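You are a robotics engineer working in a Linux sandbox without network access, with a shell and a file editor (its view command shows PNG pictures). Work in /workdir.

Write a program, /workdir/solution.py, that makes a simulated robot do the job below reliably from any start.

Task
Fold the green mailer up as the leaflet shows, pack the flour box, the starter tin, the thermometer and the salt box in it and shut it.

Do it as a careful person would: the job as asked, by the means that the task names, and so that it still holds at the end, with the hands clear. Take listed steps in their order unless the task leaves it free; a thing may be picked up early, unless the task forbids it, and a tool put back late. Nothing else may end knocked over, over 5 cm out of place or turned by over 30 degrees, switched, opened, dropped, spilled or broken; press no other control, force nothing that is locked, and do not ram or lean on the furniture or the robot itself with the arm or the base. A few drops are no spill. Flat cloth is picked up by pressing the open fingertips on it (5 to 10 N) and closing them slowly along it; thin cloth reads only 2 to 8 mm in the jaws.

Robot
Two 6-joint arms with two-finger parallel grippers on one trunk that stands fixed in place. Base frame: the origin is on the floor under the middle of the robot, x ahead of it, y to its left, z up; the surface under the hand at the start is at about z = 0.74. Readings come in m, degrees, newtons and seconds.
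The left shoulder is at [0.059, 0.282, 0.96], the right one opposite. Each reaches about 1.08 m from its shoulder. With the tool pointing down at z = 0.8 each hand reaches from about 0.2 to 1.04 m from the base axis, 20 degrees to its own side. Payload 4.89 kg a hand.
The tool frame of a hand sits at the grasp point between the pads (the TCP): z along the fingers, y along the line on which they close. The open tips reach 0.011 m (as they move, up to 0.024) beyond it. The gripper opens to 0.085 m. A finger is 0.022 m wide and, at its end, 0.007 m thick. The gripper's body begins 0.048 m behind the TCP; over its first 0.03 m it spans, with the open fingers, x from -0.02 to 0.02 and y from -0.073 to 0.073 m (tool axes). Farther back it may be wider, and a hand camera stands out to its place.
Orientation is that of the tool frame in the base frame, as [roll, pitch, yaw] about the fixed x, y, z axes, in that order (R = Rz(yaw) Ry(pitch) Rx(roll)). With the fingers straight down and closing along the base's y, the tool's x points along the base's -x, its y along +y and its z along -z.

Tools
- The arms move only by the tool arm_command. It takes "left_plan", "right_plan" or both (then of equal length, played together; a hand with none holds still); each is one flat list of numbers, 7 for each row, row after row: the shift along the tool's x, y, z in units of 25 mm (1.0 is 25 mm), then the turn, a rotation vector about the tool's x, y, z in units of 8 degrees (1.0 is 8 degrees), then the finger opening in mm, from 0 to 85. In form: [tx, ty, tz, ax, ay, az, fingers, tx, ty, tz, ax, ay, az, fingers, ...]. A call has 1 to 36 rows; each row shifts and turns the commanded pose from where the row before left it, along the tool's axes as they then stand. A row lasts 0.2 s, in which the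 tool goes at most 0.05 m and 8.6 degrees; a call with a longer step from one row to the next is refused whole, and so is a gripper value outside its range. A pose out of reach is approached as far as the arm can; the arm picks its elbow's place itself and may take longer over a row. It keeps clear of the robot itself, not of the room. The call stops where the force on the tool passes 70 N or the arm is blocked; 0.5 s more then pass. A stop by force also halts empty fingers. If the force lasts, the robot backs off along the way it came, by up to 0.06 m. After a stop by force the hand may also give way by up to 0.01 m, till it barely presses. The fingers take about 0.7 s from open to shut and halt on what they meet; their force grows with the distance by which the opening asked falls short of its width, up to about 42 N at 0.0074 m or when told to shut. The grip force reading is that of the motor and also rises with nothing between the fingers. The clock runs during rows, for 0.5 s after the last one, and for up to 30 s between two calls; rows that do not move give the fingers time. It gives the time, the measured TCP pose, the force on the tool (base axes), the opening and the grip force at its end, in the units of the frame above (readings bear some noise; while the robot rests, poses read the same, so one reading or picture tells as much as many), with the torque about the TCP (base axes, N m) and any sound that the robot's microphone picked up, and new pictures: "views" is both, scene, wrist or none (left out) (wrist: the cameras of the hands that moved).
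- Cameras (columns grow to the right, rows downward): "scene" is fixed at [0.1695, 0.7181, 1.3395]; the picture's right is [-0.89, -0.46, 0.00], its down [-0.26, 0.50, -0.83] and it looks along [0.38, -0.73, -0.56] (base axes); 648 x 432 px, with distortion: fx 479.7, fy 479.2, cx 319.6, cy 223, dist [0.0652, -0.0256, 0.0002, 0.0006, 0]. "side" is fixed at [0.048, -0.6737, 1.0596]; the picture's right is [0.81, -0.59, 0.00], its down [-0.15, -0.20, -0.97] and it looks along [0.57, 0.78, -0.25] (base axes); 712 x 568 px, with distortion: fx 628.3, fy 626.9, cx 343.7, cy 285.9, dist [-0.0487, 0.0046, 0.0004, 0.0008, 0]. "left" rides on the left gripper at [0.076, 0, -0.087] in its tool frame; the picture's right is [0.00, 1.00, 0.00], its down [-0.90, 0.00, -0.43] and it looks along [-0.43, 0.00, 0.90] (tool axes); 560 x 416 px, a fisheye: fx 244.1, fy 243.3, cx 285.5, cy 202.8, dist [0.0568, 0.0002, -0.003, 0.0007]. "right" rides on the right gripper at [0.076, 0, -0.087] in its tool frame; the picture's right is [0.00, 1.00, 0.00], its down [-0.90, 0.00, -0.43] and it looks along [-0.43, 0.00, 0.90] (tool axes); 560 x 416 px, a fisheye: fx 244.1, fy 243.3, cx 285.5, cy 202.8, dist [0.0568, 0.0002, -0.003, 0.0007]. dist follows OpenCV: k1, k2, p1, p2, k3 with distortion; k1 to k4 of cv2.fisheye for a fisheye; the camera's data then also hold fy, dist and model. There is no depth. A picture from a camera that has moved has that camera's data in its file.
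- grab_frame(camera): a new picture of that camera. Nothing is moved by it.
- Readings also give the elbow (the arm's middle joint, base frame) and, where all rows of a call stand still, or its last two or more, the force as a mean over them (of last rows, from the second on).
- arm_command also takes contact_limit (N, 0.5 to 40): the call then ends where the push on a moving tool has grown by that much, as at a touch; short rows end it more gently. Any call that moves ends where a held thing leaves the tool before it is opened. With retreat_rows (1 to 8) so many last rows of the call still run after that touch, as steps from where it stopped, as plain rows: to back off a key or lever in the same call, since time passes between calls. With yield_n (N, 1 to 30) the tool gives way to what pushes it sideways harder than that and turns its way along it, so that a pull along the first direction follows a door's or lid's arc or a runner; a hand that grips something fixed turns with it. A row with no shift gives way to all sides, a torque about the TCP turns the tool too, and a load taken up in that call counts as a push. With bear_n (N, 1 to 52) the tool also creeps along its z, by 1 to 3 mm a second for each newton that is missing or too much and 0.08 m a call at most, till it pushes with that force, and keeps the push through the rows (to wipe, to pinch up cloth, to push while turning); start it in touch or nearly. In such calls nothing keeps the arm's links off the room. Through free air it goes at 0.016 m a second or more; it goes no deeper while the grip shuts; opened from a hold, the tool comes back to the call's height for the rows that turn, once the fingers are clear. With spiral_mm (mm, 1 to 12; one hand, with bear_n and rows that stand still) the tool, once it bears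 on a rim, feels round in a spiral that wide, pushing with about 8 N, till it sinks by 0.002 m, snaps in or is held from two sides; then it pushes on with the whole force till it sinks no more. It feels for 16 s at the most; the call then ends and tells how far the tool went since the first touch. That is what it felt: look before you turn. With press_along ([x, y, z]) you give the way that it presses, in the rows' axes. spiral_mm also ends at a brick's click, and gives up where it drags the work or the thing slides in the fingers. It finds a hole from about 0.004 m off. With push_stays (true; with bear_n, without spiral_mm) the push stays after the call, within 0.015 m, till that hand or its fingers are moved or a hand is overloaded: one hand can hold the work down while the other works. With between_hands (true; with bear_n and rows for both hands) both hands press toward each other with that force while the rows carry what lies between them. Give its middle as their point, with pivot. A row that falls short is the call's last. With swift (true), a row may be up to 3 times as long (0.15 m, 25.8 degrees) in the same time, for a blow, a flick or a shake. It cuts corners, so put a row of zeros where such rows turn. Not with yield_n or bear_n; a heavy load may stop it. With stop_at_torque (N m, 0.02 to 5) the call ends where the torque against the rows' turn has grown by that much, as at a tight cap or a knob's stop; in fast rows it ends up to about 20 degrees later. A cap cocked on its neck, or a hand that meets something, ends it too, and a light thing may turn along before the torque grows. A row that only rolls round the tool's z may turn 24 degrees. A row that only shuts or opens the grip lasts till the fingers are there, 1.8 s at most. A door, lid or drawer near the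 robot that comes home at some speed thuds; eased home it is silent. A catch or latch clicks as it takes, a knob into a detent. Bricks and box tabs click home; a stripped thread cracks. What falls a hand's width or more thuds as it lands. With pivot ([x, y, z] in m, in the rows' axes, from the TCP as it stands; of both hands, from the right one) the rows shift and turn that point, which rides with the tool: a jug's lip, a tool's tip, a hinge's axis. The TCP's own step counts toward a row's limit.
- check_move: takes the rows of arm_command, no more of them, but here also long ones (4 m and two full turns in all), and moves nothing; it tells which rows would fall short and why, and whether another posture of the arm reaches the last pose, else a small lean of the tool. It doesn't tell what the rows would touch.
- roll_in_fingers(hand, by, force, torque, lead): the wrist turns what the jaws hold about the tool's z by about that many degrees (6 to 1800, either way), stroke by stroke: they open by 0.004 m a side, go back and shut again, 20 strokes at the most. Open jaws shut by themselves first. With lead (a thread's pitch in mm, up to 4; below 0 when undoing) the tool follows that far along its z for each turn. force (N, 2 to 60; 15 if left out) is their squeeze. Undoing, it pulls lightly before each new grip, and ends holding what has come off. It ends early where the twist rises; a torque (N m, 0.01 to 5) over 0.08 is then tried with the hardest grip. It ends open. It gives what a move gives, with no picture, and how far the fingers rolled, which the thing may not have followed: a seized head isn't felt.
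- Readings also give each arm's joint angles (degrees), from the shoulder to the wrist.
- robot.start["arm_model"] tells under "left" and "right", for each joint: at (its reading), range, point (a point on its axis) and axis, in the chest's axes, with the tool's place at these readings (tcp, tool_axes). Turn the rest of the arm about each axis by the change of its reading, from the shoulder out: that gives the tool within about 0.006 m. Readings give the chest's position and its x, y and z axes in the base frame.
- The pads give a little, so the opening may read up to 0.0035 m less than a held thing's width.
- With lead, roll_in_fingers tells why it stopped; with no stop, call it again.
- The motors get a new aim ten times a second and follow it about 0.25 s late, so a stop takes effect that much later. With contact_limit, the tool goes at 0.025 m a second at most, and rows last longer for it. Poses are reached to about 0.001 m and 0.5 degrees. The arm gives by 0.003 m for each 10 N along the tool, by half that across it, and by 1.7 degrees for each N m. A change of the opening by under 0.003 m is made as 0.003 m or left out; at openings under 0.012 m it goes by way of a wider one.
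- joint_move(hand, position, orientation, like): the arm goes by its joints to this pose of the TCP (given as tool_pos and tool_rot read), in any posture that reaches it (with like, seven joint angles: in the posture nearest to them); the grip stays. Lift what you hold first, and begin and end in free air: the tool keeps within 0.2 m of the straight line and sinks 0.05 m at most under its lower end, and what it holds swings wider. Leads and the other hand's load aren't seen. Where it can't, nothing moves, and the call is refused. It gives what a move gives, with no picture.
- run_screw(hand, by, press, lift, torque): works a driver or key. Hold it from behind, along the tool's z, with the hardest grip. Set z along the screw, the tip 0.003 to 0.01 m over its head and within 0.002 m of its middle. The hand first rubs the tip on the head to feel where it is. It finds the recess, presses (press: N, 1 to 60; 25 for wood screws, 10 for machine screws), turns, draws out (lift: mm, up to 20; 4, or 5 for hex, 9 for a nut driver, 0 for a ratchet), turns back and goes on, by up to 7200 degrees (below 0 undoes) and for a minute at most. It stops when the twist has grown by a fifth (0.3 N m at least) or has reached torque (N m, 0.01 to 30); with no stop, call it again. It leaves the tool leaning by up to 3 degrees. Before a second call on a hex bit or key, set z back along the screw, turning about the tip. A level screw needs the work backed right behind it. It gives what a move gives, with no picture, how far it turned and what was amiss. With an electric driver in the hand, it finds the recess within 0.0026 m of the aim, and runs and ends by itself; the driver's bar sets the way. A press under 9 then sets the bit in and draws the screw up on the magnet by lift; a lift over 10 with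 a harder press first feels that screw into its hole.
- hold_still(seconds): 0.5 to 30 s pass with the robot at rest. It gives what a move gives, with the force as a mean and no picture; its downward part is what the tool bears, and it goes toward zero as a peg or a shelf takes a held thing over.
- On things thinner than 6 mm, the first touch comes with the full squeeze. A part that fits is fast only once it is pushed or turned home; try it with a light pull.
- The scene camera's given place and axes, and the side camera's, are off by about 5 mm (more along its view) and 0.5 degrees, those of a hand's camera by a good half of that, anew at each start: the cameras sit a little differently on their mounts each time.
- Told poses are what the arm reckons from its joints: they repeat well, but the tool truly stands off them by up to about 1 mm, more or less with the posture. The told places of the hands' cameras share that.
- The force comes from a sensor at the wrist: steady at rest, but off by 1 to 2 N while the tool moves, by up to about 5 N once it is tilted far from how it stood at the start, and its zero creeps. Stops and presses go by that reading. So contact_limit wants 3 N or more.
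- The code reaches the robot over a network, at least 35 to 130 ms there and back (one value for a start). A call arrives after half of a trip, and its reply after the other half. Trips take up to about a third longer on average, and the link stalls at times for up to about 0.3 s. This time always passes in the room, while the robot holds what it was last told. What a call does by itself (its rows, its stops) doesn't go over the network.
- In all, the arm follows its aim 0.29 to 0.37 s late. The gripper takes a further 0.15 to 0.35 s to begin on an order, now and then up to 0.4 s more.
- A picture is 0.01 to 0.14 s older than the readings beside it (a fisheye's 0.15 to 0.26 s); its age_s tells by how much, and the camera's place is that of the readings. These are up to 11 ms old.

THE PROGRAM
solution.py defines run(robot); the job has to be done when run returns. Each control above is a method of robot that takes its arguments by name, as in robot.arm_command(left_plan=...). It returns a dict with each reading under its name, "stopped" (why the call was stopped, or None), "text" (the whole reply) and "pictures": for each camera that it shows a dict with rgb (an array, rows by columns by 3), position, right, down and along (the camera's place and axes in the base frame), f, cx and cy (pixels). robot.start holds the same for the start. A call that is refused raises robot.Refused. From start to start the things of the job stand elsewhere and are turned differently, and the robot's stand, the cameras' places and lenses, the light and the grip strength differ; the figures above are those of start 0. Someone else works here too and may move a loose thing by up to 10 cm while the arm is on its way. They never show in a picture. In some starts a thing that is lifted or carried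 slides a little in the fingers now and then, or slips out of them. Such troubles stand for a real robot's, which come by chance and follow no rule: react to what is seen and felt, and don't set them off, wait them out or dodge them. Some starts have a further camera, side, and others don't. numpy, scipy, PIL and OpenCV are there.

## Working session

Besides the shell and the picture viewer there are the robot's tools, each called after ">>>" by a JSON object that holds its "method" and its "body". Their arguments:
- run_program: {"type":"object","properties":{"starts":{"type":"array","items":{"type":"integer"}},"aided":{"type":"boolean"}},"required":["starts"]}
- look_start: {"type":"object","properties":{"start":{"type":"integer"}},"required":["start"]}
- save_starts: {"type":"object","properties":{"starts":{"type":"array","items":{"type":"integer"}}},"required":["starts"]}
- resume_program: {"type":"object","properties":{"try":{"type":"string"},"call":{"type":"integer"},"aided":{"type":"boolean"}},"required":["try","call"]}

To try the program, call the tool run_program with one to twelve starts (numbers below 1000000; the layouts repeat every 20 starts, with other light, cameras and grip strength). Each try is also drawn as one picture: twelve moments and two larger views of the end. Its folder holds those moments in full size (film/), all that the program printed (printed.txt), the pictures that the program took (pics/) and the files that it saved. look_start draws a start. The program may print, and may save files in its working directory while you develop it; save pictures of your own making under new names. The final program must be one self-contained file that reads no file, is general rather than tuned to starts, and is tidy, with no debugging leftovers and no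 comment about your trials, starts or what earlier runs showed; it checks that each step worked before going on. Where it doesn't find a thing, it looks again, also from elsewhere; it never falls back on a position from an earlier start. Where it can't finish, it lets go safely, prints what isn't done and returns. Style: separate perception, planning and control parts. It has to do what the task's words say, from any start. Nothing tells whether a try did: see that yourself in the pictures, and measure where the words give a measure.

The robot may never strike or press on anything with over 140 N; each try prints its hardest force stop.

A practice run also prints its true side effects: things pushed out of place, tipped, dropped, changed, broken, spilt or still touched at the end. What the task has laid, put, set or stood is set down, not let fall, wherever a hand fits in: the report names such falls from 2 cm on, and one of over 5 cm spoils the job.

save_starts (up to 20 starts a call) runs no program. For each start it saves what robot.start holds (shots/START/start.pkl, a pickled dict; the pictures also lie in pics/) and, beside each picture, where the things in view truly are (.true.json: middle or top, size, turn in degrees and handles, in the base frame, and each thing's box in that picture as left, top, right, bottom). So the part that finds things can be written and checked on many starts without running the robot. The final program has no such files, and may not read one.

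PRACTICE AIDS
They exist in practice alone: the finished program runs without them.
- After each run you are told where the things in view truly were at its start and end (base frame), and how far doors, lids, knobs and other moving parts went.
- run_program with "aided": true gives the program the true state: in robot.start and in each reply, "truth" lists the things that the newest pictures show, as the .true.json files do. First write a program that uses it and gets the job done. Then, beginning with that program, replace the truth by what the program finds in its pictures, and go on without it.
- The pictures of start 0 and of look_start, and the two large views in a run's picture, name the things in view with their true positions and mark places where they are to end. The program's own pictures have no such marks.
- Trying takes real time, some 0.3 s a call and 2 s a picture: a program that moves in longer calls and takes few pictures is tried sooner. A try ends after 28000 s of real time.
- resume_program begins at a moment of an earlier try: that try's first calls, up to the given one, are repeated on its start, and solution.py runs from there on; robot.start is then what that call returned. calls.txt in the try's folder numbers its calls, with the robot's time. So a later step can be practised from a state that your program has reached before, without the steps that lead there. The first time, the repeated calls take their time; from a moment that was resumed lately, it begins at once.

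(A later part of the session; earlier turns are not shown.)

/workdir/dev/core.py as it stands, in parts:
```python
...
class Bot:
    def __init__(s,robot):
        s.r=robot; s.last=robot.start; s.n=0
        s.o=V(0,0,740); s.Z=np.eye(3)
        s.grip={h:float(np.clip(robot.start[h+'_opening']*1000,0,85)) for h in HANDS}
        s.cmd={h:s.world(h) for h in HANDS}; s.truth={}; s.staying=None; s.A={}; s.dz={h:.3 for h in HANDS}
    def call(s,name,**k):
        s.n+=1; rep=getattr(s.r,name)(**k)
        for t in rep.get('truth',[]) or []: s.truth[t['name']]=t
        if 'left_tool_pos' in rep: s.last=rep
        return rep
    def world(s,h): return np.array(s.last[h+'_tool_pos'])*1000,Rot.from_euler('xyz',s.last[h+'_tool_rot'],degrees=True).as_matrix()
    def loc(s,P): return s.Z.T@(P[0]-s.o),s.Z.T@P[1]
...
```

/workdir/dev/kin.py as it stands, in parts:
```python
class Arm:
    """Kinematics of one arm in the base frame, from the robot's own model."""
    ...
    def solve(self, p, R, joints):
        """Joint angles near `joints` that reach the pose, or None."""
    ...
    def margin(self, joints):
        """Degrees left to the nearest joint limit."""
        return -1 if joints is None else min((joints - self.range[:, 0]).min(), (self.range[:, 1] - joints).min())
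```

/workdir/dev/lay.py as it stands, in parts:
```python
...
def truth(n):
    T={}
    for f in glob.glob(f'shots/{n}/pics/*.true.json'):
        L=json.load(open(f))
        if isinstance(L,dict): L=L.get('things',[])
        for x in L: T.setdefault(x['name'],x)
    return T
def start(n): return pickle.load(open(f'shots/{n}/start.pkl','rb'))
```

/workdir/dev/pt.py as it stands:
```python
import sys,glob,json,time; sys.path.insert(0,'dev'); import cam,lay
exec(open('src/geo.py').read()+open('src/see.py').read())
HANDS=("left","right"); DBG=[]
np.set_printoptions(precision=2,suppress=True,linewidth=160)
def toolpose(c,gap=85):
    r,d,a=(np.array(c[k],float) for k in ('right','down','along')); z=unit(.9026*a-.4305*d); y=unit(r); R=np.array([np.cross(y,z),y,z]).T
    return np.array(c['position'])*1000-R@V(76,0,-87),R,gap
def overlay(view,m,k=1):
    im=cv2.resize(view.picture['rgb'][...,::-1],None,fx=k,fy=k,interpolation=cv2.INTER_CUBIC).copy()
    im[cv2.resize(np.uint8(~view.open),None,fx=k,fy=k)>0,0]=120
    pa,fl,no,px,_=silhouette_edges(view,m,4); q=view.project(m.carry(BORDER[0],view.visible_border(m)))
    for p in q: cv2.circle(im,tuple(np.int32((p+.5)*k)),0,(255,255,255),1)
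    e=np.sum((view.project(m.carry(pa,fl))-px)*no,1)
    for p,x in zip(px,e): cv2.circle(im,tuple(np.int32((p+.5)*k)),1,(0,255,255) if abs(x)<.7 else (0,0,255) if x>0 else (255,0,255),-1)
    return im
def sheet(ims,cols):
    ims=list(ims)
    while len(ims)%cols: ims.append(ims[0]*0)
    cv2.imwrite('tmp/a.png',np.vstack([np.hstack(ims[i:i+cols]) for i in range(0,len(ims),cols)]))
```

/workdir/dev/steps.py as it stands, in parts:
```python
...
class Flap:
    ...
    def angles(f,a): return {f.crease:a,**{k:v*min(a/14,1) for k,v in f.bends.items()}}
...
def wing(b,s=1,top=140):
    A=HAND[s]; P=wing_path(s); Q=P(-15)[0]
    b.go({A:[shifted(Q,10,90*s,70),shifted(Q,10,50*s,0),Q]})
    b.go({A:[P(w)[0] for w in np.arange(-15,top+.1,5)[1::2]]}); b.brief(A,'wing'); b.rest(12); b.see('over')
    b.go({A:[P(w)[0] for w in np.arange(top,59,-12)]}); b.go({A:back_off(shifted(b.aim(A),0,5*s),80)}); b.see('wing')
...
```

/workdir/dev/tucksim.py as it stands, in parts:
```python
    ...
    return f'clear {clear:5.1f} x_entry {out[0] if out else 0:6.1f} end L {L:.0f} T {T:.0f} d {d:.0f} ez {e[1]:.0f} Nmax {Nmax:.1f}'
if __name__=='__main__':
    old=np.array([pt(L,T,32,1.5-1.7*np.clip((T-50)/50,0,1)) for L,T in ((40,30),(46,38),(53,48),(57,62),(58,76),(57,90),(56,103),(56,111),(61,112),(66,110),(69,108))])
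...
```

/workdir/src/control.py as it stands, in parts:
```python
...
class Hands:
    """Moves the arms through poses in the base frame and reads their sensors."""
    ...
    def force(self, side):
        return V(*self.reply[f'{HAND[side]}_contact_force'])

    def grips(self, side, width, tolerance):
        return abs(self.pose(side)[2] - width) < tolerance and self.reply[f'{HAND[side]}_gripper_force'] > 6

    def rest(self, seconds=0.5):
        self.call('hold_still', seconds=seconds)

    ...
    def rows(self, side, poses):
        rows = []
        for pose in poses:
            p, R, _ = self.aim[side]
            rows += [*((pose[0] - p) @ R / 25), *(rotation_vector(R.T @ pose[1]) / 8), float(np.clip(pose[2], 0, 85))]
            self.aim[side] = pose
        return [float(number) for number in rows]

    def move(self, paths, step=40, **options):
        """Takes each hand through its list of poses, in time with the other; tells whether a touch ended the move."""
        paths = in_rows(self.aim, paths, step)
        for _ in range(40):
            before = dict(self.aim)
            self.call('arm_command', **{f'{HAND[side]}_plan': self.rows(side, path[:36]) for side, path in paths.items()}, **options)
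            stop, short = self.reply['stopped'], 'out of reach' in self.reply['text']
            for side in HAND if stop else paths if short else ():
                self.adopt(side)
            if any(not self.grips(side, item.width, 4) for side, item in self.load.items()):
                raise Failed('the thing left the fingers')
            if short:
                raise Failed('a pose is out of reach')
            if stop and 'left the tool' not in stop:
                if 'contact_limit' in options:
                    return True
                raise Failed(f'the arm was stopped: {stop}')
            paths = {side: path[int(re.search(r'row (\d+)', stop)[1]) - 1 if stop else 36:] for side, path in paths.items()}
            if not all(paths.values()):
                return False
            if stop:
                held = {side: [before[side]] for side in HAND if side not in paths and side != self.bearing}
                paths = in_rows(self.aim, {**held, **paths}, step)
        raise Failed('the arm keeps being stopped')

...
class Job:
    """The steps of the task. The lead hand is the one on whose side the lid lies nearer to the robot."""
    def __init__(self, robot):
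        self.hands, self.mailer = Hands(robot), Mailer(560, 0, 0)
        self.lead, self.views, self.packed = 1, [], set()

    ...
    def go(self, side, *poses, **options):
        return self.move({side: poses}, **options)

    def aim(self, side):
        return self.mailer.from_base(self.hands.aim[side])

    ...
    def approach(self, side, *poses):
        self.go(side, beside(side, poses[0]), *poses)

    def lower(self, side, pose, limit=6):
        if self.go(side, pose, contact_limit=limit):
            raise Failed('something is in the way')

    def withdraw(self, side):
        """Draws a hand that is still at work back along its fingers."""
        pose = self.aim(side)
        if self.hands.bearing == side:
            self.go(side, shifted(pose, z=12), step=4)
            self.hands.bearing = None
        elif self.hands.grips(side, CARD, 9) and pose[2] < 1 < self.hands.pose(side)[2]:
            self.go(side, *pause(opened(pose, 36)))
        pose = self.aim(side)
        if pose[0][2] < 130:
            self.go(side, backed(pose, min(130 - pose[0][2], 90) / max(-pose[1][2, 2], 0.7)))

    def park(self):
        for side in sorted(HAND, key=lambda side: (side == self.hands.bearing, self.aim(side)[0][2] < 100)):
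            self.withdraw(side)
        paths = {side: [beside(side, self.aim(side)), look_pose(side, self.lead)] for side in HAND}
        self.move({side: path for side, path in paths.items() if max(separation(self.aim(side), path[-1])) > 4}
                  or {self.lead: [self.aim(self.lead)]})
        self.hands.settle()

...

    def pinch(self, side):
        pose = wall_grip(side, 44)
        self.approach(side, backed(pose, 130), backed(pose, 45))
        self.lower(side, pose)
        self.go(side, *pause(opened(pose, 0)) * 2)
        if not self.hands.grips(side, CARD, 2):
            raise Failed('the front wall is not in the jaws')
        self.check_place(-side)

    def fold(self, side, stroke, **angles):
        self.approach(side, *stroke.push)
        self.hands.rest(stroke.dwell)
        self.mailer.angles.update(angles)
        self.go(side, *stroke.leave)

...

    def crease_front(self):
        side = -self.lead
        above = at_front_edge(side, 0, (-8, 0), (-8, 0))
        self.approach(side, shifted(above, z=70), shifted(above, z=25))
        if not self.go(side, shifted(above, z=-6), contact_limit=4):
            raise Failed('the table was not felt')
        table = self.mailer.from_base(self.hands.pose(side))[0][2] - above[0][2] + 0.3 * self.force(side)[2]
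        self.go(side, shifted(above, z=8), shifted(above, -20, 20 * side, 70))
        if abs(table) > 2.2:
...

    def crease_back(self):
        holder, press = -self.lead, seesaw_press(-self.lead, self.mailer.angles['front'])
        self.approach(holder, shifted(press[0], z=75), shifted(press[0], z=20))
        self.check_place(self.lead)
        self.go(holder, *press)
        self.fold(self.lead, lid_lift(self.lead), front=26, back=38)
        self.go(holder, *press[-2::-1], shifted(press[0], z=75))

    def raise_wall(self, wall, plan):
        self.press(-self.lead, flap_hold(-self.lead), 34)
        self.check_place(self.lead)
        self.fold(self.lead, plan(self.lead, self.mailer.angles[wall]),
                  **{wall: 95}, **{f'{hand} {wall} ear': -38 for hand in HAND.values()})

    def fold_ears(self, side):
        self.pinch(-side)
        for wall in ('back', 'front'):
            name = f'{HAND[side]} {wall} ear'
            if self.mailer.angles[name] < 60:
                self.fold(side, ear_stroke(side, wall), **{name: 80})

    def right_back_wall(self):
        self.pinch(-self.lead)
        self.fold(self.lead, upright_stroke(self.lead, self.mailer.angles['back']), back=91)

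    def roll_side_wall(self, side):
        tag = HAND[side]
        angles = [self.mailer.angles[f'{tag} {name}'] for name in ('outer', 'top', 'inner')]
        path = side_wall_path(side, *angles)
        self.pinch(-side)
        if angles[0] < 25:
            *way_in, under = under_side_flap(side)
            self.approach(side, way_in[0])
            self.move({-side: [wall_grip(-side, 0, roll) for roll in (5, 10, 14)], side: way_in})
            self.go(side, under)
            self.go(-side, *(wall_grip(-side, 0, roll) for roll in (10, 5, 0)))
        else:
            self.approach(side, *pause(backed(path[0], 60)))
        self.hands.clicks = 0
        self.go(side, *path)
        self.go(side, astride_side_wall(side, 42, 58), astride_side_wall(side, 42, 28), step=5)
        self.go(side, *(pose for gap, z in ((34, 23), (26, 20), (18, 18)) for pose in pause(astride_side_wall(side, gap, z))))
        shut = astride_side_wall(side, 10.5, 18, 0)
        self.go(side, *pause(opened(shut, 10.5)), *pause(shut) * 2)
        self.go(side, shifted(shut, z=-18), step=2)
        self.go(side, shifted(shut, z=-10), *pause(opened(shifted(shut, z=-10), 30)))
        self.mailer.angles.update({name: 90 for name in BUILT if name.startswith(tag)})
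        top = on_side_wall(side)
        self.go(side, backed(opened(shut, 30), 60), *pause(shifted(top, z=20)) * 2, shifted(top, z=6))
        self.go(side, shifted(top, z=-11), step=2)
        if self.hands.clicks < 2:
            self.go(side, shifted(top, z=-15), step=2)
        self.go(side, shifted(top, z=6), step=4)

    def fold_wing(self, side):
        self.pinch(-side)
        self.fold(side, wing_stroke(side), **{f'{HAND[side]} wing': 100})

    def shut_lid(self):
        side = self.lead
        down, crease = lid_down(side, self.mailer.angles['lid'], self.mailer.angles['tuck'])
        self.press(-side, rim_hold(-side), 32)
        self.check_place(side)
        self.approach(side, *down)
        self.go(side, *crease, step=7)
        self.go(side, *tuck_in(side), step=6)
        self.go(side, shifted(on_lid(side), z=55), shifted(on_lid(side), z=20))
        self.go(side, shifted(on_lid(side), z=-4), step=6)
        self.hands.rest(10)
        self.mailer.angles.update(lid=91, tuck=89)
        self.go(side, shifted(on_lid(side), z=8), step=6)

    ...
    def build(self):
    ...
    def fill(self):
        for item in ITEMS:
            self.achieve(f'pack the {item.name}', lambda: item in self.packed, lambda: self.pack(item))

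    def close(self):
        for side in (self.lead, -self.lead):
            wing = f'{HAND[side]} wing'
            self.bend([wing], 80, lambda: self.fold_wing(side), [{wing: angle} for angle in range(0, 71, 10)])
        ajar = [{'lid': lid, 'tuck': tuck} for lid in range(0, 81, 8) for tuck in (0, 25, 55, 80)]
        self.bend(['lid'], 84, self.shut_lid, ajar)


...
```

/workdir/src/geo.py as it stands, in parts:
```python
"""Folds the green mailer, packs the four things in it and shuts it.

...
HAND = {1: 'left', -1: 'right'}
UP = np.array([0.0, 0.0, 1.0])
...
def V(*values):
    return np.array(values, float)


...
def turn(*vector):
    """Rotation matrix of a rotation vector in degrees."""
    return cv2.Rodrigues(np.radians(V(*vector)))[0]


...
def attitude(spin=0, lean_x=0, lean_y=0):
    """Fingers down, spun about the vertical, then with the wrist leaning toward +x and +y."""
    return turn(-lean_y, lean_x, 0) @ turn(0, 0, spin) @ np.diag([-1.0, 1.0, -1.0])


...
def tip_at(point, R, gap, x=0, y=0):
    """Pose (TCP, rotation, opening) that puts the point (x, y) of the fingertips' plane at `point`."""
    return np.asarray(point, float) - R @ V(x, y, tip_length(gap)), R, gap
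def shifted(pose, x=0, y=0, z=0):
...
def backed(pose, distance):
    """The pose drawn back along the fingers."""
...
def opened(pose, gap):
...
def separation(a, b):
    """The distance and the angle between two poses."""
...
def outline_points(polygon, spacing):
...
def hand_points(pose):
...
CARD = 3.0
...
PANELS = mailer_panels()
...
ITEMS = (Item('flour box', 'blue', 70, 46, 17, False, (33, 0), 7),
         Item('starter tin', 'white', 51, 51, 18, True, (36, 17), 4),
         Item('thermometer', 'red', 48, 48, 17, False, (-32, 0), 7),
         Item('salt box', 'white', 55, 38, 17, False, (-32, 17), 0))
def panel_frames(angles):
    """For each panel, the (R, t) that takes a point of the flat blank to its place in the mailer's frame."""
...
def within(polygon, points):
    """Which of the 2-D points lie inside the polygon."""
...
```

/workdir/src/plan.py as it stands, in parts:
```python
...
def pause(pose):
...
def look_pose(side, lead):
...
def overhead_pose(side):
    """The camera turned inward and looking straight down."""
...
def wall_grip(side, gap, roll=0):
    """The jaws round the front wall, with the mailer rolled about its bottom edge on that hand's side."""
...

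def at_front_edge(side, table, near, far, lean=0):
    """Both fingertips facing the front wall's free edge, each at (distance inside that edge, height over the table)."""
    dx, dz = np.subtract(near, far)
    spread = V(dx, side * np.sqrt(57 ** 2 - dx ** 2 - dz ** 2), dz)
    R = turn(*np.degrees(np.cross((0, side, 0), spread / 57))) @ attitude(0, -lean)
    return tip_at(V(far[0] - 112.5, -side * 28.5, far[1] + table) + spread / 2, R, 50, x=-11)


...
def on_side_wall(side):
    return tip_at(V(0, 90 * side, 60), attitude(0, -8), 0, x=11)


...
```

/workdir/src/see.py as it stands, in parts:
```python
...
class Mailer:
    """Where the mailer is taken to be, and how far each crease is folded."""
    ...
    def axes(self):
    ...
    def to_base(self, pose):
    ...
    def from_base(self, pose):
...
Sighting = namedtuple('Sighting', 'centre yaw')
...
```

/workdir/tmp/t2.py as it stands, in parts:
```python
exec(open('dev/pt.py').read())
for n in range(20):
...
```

```bash
cd /workdir && cat > dev/shim.py <<'E'


# ================= DEV SHIM
import time as _time
np.set_printoptions(precision=1, suppress=True, linewidth=200)
SHORT={'front':'F','back':'B','lid':'L','tuck':'T',**{f'{h} {n}':h[0]+t for h in HAND.values() for n,t in (('front ear','fe'),('back ear','be'),('outer','o'),('top','t'),('inner','i'),('wing','w'))}}
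TRUE={'front':'front wall','back':'back wall','lid':'lid','tuck':'tuck flap',**{f'{h} {n}':f'{h} {t}' for h in HAND.values() for n,t in (('front ear','front ear'),('back ear','back ear'),('outer','outer wall'),('top','wall top'),('inner','inner wall'),('wing','lid wing'))}}
class Spy:
    def __init__(s,r): s.r=r; s.n=0; s.truth={}; s.start=r.start; s.Refused=r.Refused; s.t=0; s.peak=0; s.job=None
    def __getattr__(s,name):
        def f(**k):
            s.n+=1; rep=getattr(s.r,name)(**k); s.t=rep.get('time_s',s.t)
            for t in rep.get('truth') or []: s.truth[t['name']]=t
            if name=='arm_command':
                extra=[l[:200] for l in rep['text'].split('\n') if not l.startswith(('left_','right_','chest','time_s','left joints','right joints','stopped','stops so far'))]
                why=rep['stopped']
                if extra or why: print(f'   [{s.n}]',extra or '',(why or '')[:70])
                if VERBOSE and s.job: print(f'     [{s.n}]',' '.join(f"{h[0]} {s.job.mailer.from_base((V(*rep[h+'_tool_pos'])*1000,np.eye(3),0))[0]} F{V(*rep[h+'_contact_force'])@s.job.mailer.axes} g{rep[h+'_opening']*1000:.1f}" for h in HAND.values() if h+'_plan' in k))
            return rep
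        return f
VERBOSE=1
def true_place(T):
    m=T.get('green mailer')
    if not m: return None
    piv={'front wall':(-54.3,0),'back wall':(54.3,0),'left outer wall':(0,94),'right outer wall':(0,-94)}
    P=[(V(0,0),m['centre'])]+[(V(*q),T['green mailer '+k]['pivot']) for k,q in piv.items() if 'pivot' in T.get('green mailer '+k,{})]
    a=np.array([complex(*p[0]) for p in P]); w=np.array([complex(*p[1][:2])*1000 for p in P])
    y0=np.exp(1j*np.radians(m['yaw']+90)); y0*=np.sign(y0.real); r=np.sum((w-w.mean())*np.conj(a-a.mean()))+y0*12000; r/=abs(r)
    o=(w-a*r).mean(); return V(o.real,o.imag,np.degrees(np.angle(r)))
SUPPORT=[]
_locate=locate
def locate(*a):
    q=_locate(*a); SUPPORT.append(q); return q
_look=Job.look
def look(job,*doubts):
    spy=job.hands.robot; spy.truth={}; SUPPORT.clear()
    try: _look(job,*doubts)
    finally:
        m=job.mailer; T=spy.truth; p=true_place(T)
        err='' if p is None else f"err {(V(m.place['x']-p[0],m.place['y']-p[1],0)@m.axes)[:2]} {m.place['yaw']-p[2]:.1f}"
        A=[]
        for k,v in SHORT.items():
            t=T.get('green mailer '+TRUE[k],{}).get('now'); e=m.angles[k]
            if abs(e)>2 or (t is not None and abs(t)>2): A.append(f'{v}={e:.0f}'+('' if t is None else f'/{t:.0f}'))
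        print(f"LOOK [{spy.n}] t{spy.t:.0f} q {np.round(SUPPORT,2).tolist()} at {m.place['x']:.1f} {m.place['y']:.1f} {m.place['yaw']:.1f} {err} |",' '.join(A))
        print('      STATE',spy.n,repr(dict(place={k:float(v) for k,v in m.place.items()},angles={k:round(float(v),2) for k,v in m.angles.items() if v},lead=job.lead,packed=[i.name for i in job.packed],
              eyes={s:(np.round(e.error,3).tolist(),np.round(e.table_colour,1).tolist()) for s,e in job.hands.eyes.items()},aim={s:(a[0].tolist(),a[1].tolist(),float(a[2])) for s,a in job.hands.aim.items()})))
Job.look=look
def _traced(name):
    f=getattr(Job,name)
    def g(job,*a):
        spy=job.hands.robot; print(f'DO [{spy.n}] {name}',*[getattr(x,'name',x) for x in a if not callable(x)])
        try: return f(job,*a)
        except Failed as e: print(f'FAILED [{spy.n}] {name}: {e}'); raise
    setattr(Job,name,g)
for _n in ('crease_front','crease_back','raise_wall','fold_ears','right_back_wall','roll_side_wall','fold_wing','shut_lid','pack'): _traced(_n)
_sight=Job.sight
def sight(job,view,item,around,span):
    f=_sight(job,view,item,around,span); t=job.hands.robot.truth.get(item.name); m=job.mailer
    print(f'   sight {item.name} span {span}:',f and (f.centre[:2],round(f.yaw)),'true',t and (((V(*t['centre'])*1000-m.origin)@m.axes),round(t['yaw']-m.place['yaw']),t['tilt']))
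    return f
Job.sight=sight
RESUME=None
_run=run
_init=Job.__init__
def init(job,robot):
    robot.job=job
    if RESUME: robot.start=dict(robot.start,pictures={h:{'rgb':np.full((416,560,3),100,np.uint8)} for h in HAND.values()})
    _init(job,robot)
    if RESUME:
        R=RESUME; job.mailer.place.update(R['place']); job.mailer.angles.update(R['angles']); job.lead=R['lead']; job.packed={i for i in ITEMS if i.name in R['packed']}
        for s in HAND:
            job.hands.eyes[s].error[:]=R['eyes'][s][0]; job.hands.eyes[s].table_colour=V(*R['eyes'][s][1]); a=R['aim'][s]; job.hands.aim[s]=(V(*a[0]),np.array(a[1]),a[2])
        robot.n=R['call']; job.find_mailer=job.look
Job.__init__=init
def run(robot):
    _run(Spy(robot))
E
cat > dev/fake.py <<'E'
"""dry run against a kinematic stand-in: IK margins and transit clearances"""
import sys; sys.path.insert(0,'dev')
import numpy as np, lay
from scipy.spatial import cKDTree
exec(''.join(open(f).read() for f in ('src/geo.py','src/see.py','src/plan.py','src/control.py','dev/kin.py')))
np.set_printoptions(precision=0, suppress=True, linewidth=200)
def cloud(name):
    P=np.array(PANELS[name][3],float); lo,hi=P.min(0),P.max(0)
    g=np.stack(np.meshgrid(np.arange(lo[0],hi[0],4.),np.arange(lo[1],hi[1],4.)),-1).reshape(-1,2)
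    g=np.vstack([g[within(P,g)],outline_points(P,3)]); return np.c_[g,np.full(len(g),1.5)]
C={n:cloud(n) for n in PANELS}
class Fake:
    class Refused(Exception): pass
    def __init__(s,n,clear):
        s.start=lay.start(n); s.T=lay.truth(n); s.arm={h:Arm(s.start,h) for h in HAND.values()}; s.clear=clear
        s.q={h:s.arm[h].zero for h in HAND.values()}; s.t=0; s.n=0; s.log={}; s.step='start'; s.rows=[]
        s.P={h:(V(*s.start[h+'_tool_pos'])*1000,Rotation.from_euler('xyz',s.start[h+'_tool_rot'],degrees=True).as_matrix()) for h in HAND.values()}; s.g={h:85 for h in HAND.values()}
        s.F={h:V(0,0,0) for h in HAND.values()}
    def rep(s,stop=None):
        s.n+=1; r=dict(text='time_s',stopped=stop,time_s=s.t)
        for h in HAND.values(): r.update({h+'_tool_pos':s.P[h][0]/1000,h+'_tool_rot':Rotation.from_matrix(s.P[h][1]).as_euler('xyz',degrees=True),h+'_contact_force':s.F[h],h+'_opening':s.g[h]/1000,h+'_gripper_force':0})
        return r
    def note(s,key,v,info=''):
        k=(s.step,key)
        if k not in s.log or v<s.log[k][0]: s.log[k]=(round(float(v)),info)
    def arm_command(s,**k):
        m=s.job.mailer; stop=None
        if s.clear:
            fr=panel_frames(m.angles); pts=np.vstack([C[n]@fr[n][0].T+fr[n][1] for n in PANELS]); names=np.concatenate([[n]*len(C[n]) for n in PANELS]); tree=cKDTree(pts)
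        for h in HAND.values():
            if h+'_plan' not in k: continue
            s.F[h]=V(0,0,k.get('bear_n',0))
            if 'bear_n' in k: s.P[h]=(s.P[h][0]-UP*5,s.P[h][1])
            for i,r in enumerate(np.reshape(k[h+'_plan'],(-1,7))):
                assert np.linalg.norm(r[:3])*25<50 and np.linalg.norm(r[3:6])*8<8.6 and 0<=r[6]<=85
                p,R=s.P[h]; s.P[h]=(p+R@r[:3]*25,R@turn(*r[3:6]*8)); s.g[h]=r[6]
                q=s.arm[h].solve(*s.P[h],s.q[h]); mg=s.arm[h].margin(q); L=m.from_base((*s.P[h],r[6]))
                if mg<5: s.note(h[0]+' ik',mg,'' if q is None else f'j{np.argmin(np.minimum(q-s.arm[h].range[:,0],s.arm[h].range[:,1]-q))+1} {L[0]}')
                if q is not None: s.q[h]=q
                s.rows.append((s.step,h,*s.P[h],r[6],q))
                if s.clear and np.linalg.norm(r[:3])*25>s.clear:
                    for f in (.5,1):
                        H=hand_points(m.from_base((p+R@r[:3]*25*f,R@turn(*r[3:6]*8*f),r[6]))); d,j=tree.query(H,distance_upper_bound=20); a=d.argmin()
                        if d[a]<11: s.note(h[0]+' '+names[j[a]],d[a]-1.5,f'call {s.n+1} row {i+1} {L[0]} by {H[a]}')
            if k.get('contact_limit')==4: s.P[h]=(s.P[h][0]+UP*6,s.P[h][1]); stop='touch'
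            if s.step=='crease_front' and 'bear_n' not in k and m.from_base((*s.P[h],0))[0][0]>-124.5: s.F[h]=m.axes@V(-11,0,0)
        s.t+=.5+.2*max(len(k.get(h+'_plan',[])) for h in HAND.values())/7
        return s.rep(stop)
    def hold_still(s,seconds): s.t+=seconds; return s.rep()
class Dry(Job):
    def find_mailer(j):
        t=j.hands.robot.T['green mailer']; j.mailer.place.update(x=t['centre'][0]*1000,y=t['centre'][1]*1000,yaw=(t['yaw']+180)%180-90); j.lead=1 if j.mailer.place['yaw']>=0 else -1
        j.look()
        for side in HAND: j.go(side,overhead_pose(side)); j.go(side,look_pose(side,j.lead))
    def look(j,*d):
        j.park(); j.views=[None,None]
        if j.hands.robot.step=='fold_ears': j.mailer.angles['back']=81
    def check_place(j,side): j.hands.rest()
    def sight(j,view,item,around,span):
        t=j.hands.robot.T[item.name]; c=V(*t['centre'][:2],.74)*1000
        return Sighting((c-j.mailer.origin)@j.mailer.axes,t['yaw']-j.mailer.place['yaw'])
clutter=lambda *a:0
Hands.view=lambda *a:None
Hands.grips=lambda s,side,width,tol:tol<9
def traced(name):
    f=getattr(Job,name)
    def g(job,*a):
        job.hands.robot.step=name+''.join(' '+str(getattr(x,'name',x)) for x in a if not callable(x)) if name not in('fold_ears',) else name
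        try: return f(job,*a)
        except Failed as e: print('FAILED',name,e); raise
    setattr(Dry,name,g)
for _n in ('crease_front','crease_back','raise_wall','fold_ears','right_back_wall','roll_side_wall','fold_wing','shut_lid','pack'): traced(_n)
def dry(n,clear=0):
    f=Fake(n,clear); j=f.job=Dry(f); j.find_mailer(); j.build(); j.fill(); j.close(); return f
if __name__=='__main__':
    clear=int(sys.argv[1])
    for n in (map(int,sys.argv[2:]) if sys.argv[2:] else range(20)):
        f=dry(n,clear); p=f.job.mailer.place
        print(n,f"({p['x']:.0f},{p['y']:.0f},{p['yaw']:.0f}) t={f.t:.0f} calls={f.n}")
        for k,v in f.log.items(): print('    ',*k,*v)
E
time python3 dev/fake.py 18 8
```

```text
8 (596,70,-4) t=552 calls=242
     crease_front l front 4 call 20 row 4 [-126.    0.   55.] by [-98.  32.  37.]
     crease_front r base 5 call 11 row 1 [ 6. -0. 23.] by [12. 42.  8.]
     raise_wall back l left inner 5 call 36 row 1 [  0. 183.  26.] by [-39. 185.   8.]
     raise_wall back r tuck -1 call 39 row 29 [220. -75. 132.] by [214. -67. 127.]
     raise_wall front l left inner 5 call 49 row 1 [  0. 183.  26.] by [ 41. 185.   8.]
     fold_ears r right wing 2 call 64 row 15 [126. -79.  45.] by [  46. -130.  128.]
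     fold_ears l front -1 call 71 row 1 [-54.  64.  80.] by [-49.  51.  59.]
     fold_ears l left wing 2 call 78 row 15 [126.  79.  45.] by [ 71. 128. 124.]
     fold_ears l left back ear 4 call 78 row 17 [108. 101.  45.] by [ 95. 129.  40.]
     fold_ears r front -1 call 85 row 1 [-54. -64.  80.] by [-49. -51.  59.]
     right_back_wall r right wing 3 call 94 row 1 [  88. -112.  106.] by [  56. -134.  117.]
     right_back_wall l front -1 call 96 row 1 [-54.  64.  80.] by [-49.  51.  59.]
     roll_side_wall -1 r tuck 2 call 113 row 3 [  8. -90. 105.] by [ 48. -75. 187.]
     roll_side_wall -1 l front -1 call 117 row 1 [-54.  64.  80.] by [-49.  51.  59.]
     roll_side_wall 1 l tuck 2 call 135 row 3 [  8.  90. 105.] by [ 48.  75. 187.]
     roll_side_wall 1 r front -1 call 140 row 1 [-54. -64.  80.] by [-49. -51.  59.]
     pack flour box l base -1 call 153 row 1 [-5. 30. 28.] by [-11.   6.   1.]
     pack flour box l left inner 9 call 155 row 1 [-5. 30. 58.] by [-24.  77.  64.]
     pack starter tin l left inner 5 call 169 row 1 [-5. 35. 43.] by [-24.  82.  64.]
     pack starter tin l tuck 9 call 171 row 3 [ -5.  35. 133.] by [ 40.  43. 208.]
     pack thermometer r base -1 call 184 row 1 [ -5. -29.  28.] by [-10. -10.   1.]
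     pack thermometer r right top 9 call 186 row 1 [ -5. -29.  58.] by [-24. -77.  64.]
     pack salt box r right top 7 call 200 row 1 [ -6. -32.  43.] by [-25. -79.  64.]
     fold_wing -1 l front -1 call 212 row 1 [-54.  64.  80.] by [-49.  51.  59.]
     fold_wing 1 r right wing -1 call 216 row 1 [-54. -60.  74.] by [  3. -73. 122.]
     fold_wing 1 r front -1 call 222 row 1 [-54. -64.  80.] by [-49. -51.  59.]
     shut_lid l left outer 5 call 226 row 1 [-17. 106.  85.] by [ 6. 99. 64.]
real	0m4.011s
user	0m4.043s
sys	0m0.060s
```

```bash
cd /workdir && python3 - <<'E'
s=open('src/plan.py').read()
s=s.replace('''def at_front_edge(''','''def high_grip(side, gap):
    """The jaws round the top of the front wall, clear of the packed things and of a folded wing."""
    return opened(tip_at(V(-54.3, 26 * side, 44), attitude(-90 * side, 0, 12 * side), 0), gap)


def at_front_edge(''')
s=s.replace("return tip_at(V(0, 90 * side, 60), attitude(0, -8), 0, x=11)","return tip_at(V(0, 90 * side, 60), attitude(0, -12), 0, x=11)")
open('src/plan.py','w').write(s)
s=open('src/control.py').read()
s=s.replace("""        elif self.hands.grips(side, CARD, 9) and pose[2] < 1 < self.hands.pose(side)[2]:
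            self.go(side, *pause(opened(pose, 36)))
""","""        elif side in self.pinching:
            self.go(side, *pause(opened(pose, 26)))
            self.pinching.remove(side)
""")
s=s.replace("self.lead, self.views, self.packed = 1, [], set()","self.lead, self.views, self.pinching, self.packed = 1, [], set(), set()")
s=s.replace("""    def pinch(self, side):
        pose = wall_grip(side, 44)
        self.approach(side, backed(pose, 130), backed(pose, 45))
        self.lower(side, pose)
""","""    def pinch(self, side, pose):
        self.approach(side, backed(pose, 130), backed(pose, 45))
        self.lower(side, pose)
        self.pinching.add(side)
""")
s=s.replace("""        self.pinch(-side)
        self.fold(side, wing_stroke""","""        self.pinch(-side, high_grip(-side, 26))
        self.fold(side, wing_stroke""")
s=s.replace("self.pinch(-side)\n","self.pinch(-side, wall_grip(-side, 44))\n").replace("self.pinch(-self.lead)\n","self.pinch(-self.lead, wall_grip(-self.lead, 44))\n")
s=s.replace("key=lambda side: (side == self.hands.bearing, self.aim(side)[0][2] < 100))","key=lambda side: side == self.hands.bearing or side in self.pinching)")
s=s.replace("""        self.go(side, *pause(opened(shut, 10.5)), *pause(shut) * 2)
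""","""        self.pinching.add(side)
        self.go(side, *pause(opened(shut, 10.5)), *pause(shut) * 2)
""")
s=s.replace("""*pause(opened(shifted(shut, z=-10), 30)))
""","""*pause(opened(shifted(shut, z=-10), 30)))
        self.pinching.remove(side)
""")
open('src/control.py','w').write(s)
E
python3 dev/fake.py 18 8 | grep -v "pack\| 5 call"; python3 dev/fake.py 0
```

```text
8 (596,70,-4) t=560 calls=249
     crease_front l front 4 call 20 row 4 [-126.    0.   55.] by [-98.  32.  37.]
     raise_wall back r tuck -1 call 39 row 29 [220. -75. 132.] by [214. -67. 127.]
     fold_ears r right wing 2 call 64 row 15 [126. -79.  45.] by [  46. -130.  128.]
     fold_ears l front 6 call 72 row 1 [-54.  64.  80.] by [-41.  64.  60.]
     fold_ears l left wing 2 call 79 row 15 [126.  79.  45.] by [ 71. 128. 124.]
     fold_ears l left back ear 4 call 79 row 17 [108. 101.  45.] by [ 95. 129.  40.]
     fold_ears r front 6 call 87 row 1 [-54. -64.  80.] by [-41. -64.  60.]
     right_back_wall r right wing 3 call 96 row 1 [  88. -112.  106.] by [  56. -134.  117.]
     right_back_wall l front 6 call 99 row 1 [-54.  64.  80.] by [-41.  64.  60.]
     roll_side_wall -1 r tuck 0 call 120 row 1 [ -2. -90. 130.] by [ 50. -75. 198.]
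     roll_side_wall -1 l front 6 call 122 row 1 [-54.  64.  80.] by [-41.  64.  60.]
     roll_side_wall 1 l tuck 1 call 143 row 1 [ -2.  90. 130.] by [ 50.  75. 198.]
     roll_side_wall 1 r front 6 call 145 row 1 [-54. -64.  80.] by [-41. -64.  60.]
     fold_wing -1 l front 6 call 211 row 2 [-54.  31.  68.] by [-41.  29.  59.]
     fold_wing 1 r front 6 call 222 row 2 [-54. -31.  68.] by [-41. -29.  59.]
0 (557,-39,-22) t=561 calls=249
     fold_ears r ik 5 j3 [-120. -235.  170.]
1 (541,-31,35) t=559 calls=249
     roll_side_wall 1 l ik -13 j4 [-11. 273.  43.]
     fold_wing 1 l ik 5 j3 [  7. 235. 178.]
2 (611,-46,23) t=560 calls=249
3 (565,69,-14) t=559 calls=249
4 (588,10,18) t=557 calls=249
5 (472,-103,-30) t=561 calls=249
     raise_wall front r ik 3 j3 [-111. -235.  170.]
     fold_ears r ik -7 j3 [  15. -183.   89.]
     roll_side_wall -1 r ik -15 j3 [ -11. -201.   73.]
     roll_side_wall 1 r ik 5 j3 [ -54. -200.  160.]
     pack thermometer r ik 5 j3 [ -10. -271.   66.]
     pack salt box r ik 1 j3 [ -10. -268.   66.]
     fold_wing -1 r ik -1 j3 [  13. -147.  143.]
6 (443,16,4) t=560 calls=249
     crease_front r ik 5 j3 [-136. -235.  170.]
     raise_wall front l ik -4 j3 [-142.  235.  170.]
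     fold_ears l ik -4 j3 [-120.  165.   63.]
     fold_ears r ik 1 j3 [-120. -172.   94.]
7 (630,-59,33) t=560 calls=249
     fold_ears r ik -1 
8 (596,70,-4) t=560 calls=249
9 (635,44,-17) t=560 calls=249
10 (537,-67,-8) t=561 calls=249
     raise_wall front r ik -1 j3 [-142. -235.  170.]
     fold_ears r ik 3 j3 [-120. -165.   63.]
11 (540,8,19) t=561 calls=249
12 (458,7,-4) t=560 calls=249
     crease_front l ik 4 j3 [-136.  235.  170.]
     raise_wall front r ik -1 j3 [-142. -235.  170.]
     fold_ears r ik 1 j3 [-120. -165.   63.]
     fold_ears l ik 1 j3 [-120.  165.   63.]
13 (477,23,-1) t=558 calls=249
     crease_front l ik 4 j3 [-136.  235.  170.]
     raise_wall front r ik 1 j3 [-142. -235.  170.]
     fold_ears l ik 1 j3 [-120.  165.   63.]
     pack salt box r ik 2 j3 [ -99. -394.   28.]
14 (577,71,-10) t=558 calls=249
15 (578,39,-29) t=562 calls=249
16 (692,-7,-31) t=560 calls=249
     fold_ears l ik -1 
     fold_wing 1 l ik -1 
17 (584,-83,34) t=563 calls=249
18 (577,-27,42) t=563 calls=249
     fold_ears r ik -1 
     roll_side_wall 1 l ik -15 j4 [-11. 273.  43.]
19 (503,104,-12) t=560 calls=249
```

```bash
cd /workdir && cat > dev/feas.py <<'E'
import sys; sys.argv=sys.argv[:1]; sys.path.insert(0,'dev')
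exec(open('dev/fake.py').read().split("if __name__")[0])
f=dry(8); m0=f.job.mailer
print(f.arm['left'].range.tolist(), f.arm['left'].points.round().tolist(), f.arm['left'].tcp)
# left-hand key poses (mailer frame), per step; the right hand is its mirror image
K={}
for step,h,p,R,g,q in f.rows:
    if step.startswith(('pack','start')): continue
    L=m0.from_base((p,R,g))
    if h=='right': M=np.diag([1,-1,1.]); L=(M@L[0],M@L[1]@M,g)
    key=step.split()[0]+(' '+step.split()[1] if 'raise' in step else '')
    K.setdefault(key,[])
    if all(max(separation(L,k)/(35,14))>1 for k in K[key]) and L[0][2]<160: K[key].append(L)
print({k:len(v) for k,v in K.items()})
arm=f.arm['left']; seeds={}
def margin(x,y,yaw,keys):
    m=Mailer(x,y,yaw); out=99,''
    for key in keys:
        for i,L in enumerate(K[key]):
            P=m.to_base(L)
            if (key,i) not in seeds: seeds[key,i]=arm.solve(*Mailer(580,0,0).to_base(L)[:2],arm.zero)
            q=arm.solve(*P[:2],seeds[key,i]); out=min(out,(arm.margin(q) if q is not None else -30,key))
    return out
late=['fold_ears','right_back_wall','roll_side_wall','fold_wing','shut_lid']
if __name__=='__main__':
  for y in (-80,0,80):
    print('y',y,' yaw:',*[f'{a:6d}' for a in range(-40,41,10)])
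    for x in range(460,701,40):
        print(x,'      ',*[f'{int(v):3d}{k.split("_")[1][:3]}' for a in range(-40,41,10) for v,k in [margin(x,y,a,late)]])
E
time python3 dev/feas.py
```

```text
[[-170.0, 170.0], [-95.0, 112.0], [2.0, 164.0], [-66.0, 273.0], [-170.0, 170.0], [-175.0, 175.0]] [[60.0, 420.0, 960.0], [86.0, 284.0, 960.0], [180.0, 435.0, 1368.0], [540.0, 503.0, 1228.0], [563.0, 378.0, 1228.0], [661.0, 396.0, 1128.0]] [661. 396. 986.]
{'crease_front': 26, 'crease_back': 11, 'raise_wall back': 21, 'raise_wall front': 19, 'fold_ears': 28, 'right_back_wall': 11, 'roll_side_wall': 16, 'fold_wing': 11, 'shut_lid': 17}
y -80  yaw:    -40    -30    -20    -10      0     10     20     30     40
460         28ear  23ear  17ear  12ear  10ear   4sid  -5sid -36sid -34sid
500         23bac  28ear  22ear  17ear  14ear  10ear   1sid  -6sid -21sid
540        -30bac  34ear  28ear  22ear  19ear  15ear   8sid   2sid  -7sid
580        -30ear  12bac  34ear  27ear  24ear  20ear  14sid   8sid   4sid
620        -30ear -30ear  32bac  33ear  29ear  25ear  21sid  14sid  12sid
660        -30ear -30ear -30bac  39ear  34ear  31ear  27sid  21sid  17sid
700        -30ear -30ear -30ear  30bac  40ear  36ear  32ear  27sid  23sid
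y 0  yaw:    -40    -30    -20    -10      0     10     20     30     40
460         20lid  16ear  11ear   5ear   0ear   0ear  -7sid -68sid -41sid
500         24lid  22ear  16ear  11ear   6ear   4ear  -2sid -30sid -179sid
540          2bac  28ear  22ear  16ear  11ear   9ear   4sid  -6sid -39sid
580        -30ear  23bac  28ear  22ear  17ear  14ear  10ear   1sid  -6sid
620        -30ear -30bac  34ear  28ear  23ear  20ear  15ear   8sid   4sid
660        -30ear -30ear  10bac  34ear  29ear  25ear  21ear  15sid  10sid
700        -30ear -30ear -30ear  31bac  35ear  31ear  27ear  22sid  16sid
y 80  yaw:    -40    -30    -20    -10      0     10     20     30     40
460         11lid  12lid   6ear   0ear  -4ear  -9ear  -8ear -30sid -30sid
500         16lid  17lid  12ear   6ear   1ear  -3ear  -3ear -12sid -72sid
540         18bac  21lid  18ear  12ear   7ear   2ear   1ear  -5sid -40sid
580        -30bac  26bac  24ear  19ear  13ear   8ear   6ear   0sid -12sid
620        -30ear -30bac  31ear  25ear  19ear  14ear  11ear   6sid  -2sid
660        -30ear -30ear  11bac  31ear  25ear  20ear  17ear  13sid   5sid
700        -30ear -30ear -30ear  29bac  31ear  26ear  23ear  19ear  12sid
real	0m13.830s
user	0m13.960s
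sys	0m0.044s
```

```bash
cd /workdir && cat > tmp/lay.py <<'E'
exec(open('dev/pt.py').read())
ims=[]
for n in range(20):
    T=lay.truth(n); t=T['green mailer']; m=Mailer(t['centre'][0]*1000,t['centre'][1]*1000,(t['yaw']+180)%180-90)
    im=np.full((240,380,3),255,np.uint8); f=lambda P:np.int32(np.c_[190-np.asarray(P)[:,1]*.33,330-np.asarray(P)[:,0]*.33])
    for name in PANELS:
        o=np.array(PANELS[name][3],float); cv2.polylines(im,[f(m.origin+np.c_[o,0*o[:,0]]@m.axes.T)],True,(0,140,0),1)
    for k,t in T.items():
        if 'mailer' in k or 'size' not in t: continue
        c=V(*t['centre'])*1000; s=V(*t['size'])*500; cv2.polylines(im,[f(c+np.array([(a*s[0],b*s[1],0) for a,b in ((1,1),(1,-1),(-1,-1),(-1,1))])@turn(0,0,t['yaw']).T)],True,(0,0,255) if k in [i.name for i in ITEMS] else (0,0,0),1)
    cv2.circle(im,tuple(f([(580,0,0)])[0]),2,(255,0,0),-1); cv2.putText(im,str(n),(5,20),0,.6,(0,0,0)); cv2.rectangle(im,(0,0),(379,239),(180,180,180))
    ims.append(im)
sheet(ims,4)
E
python3 tmp/lay.py
```

```text
(no output)
```

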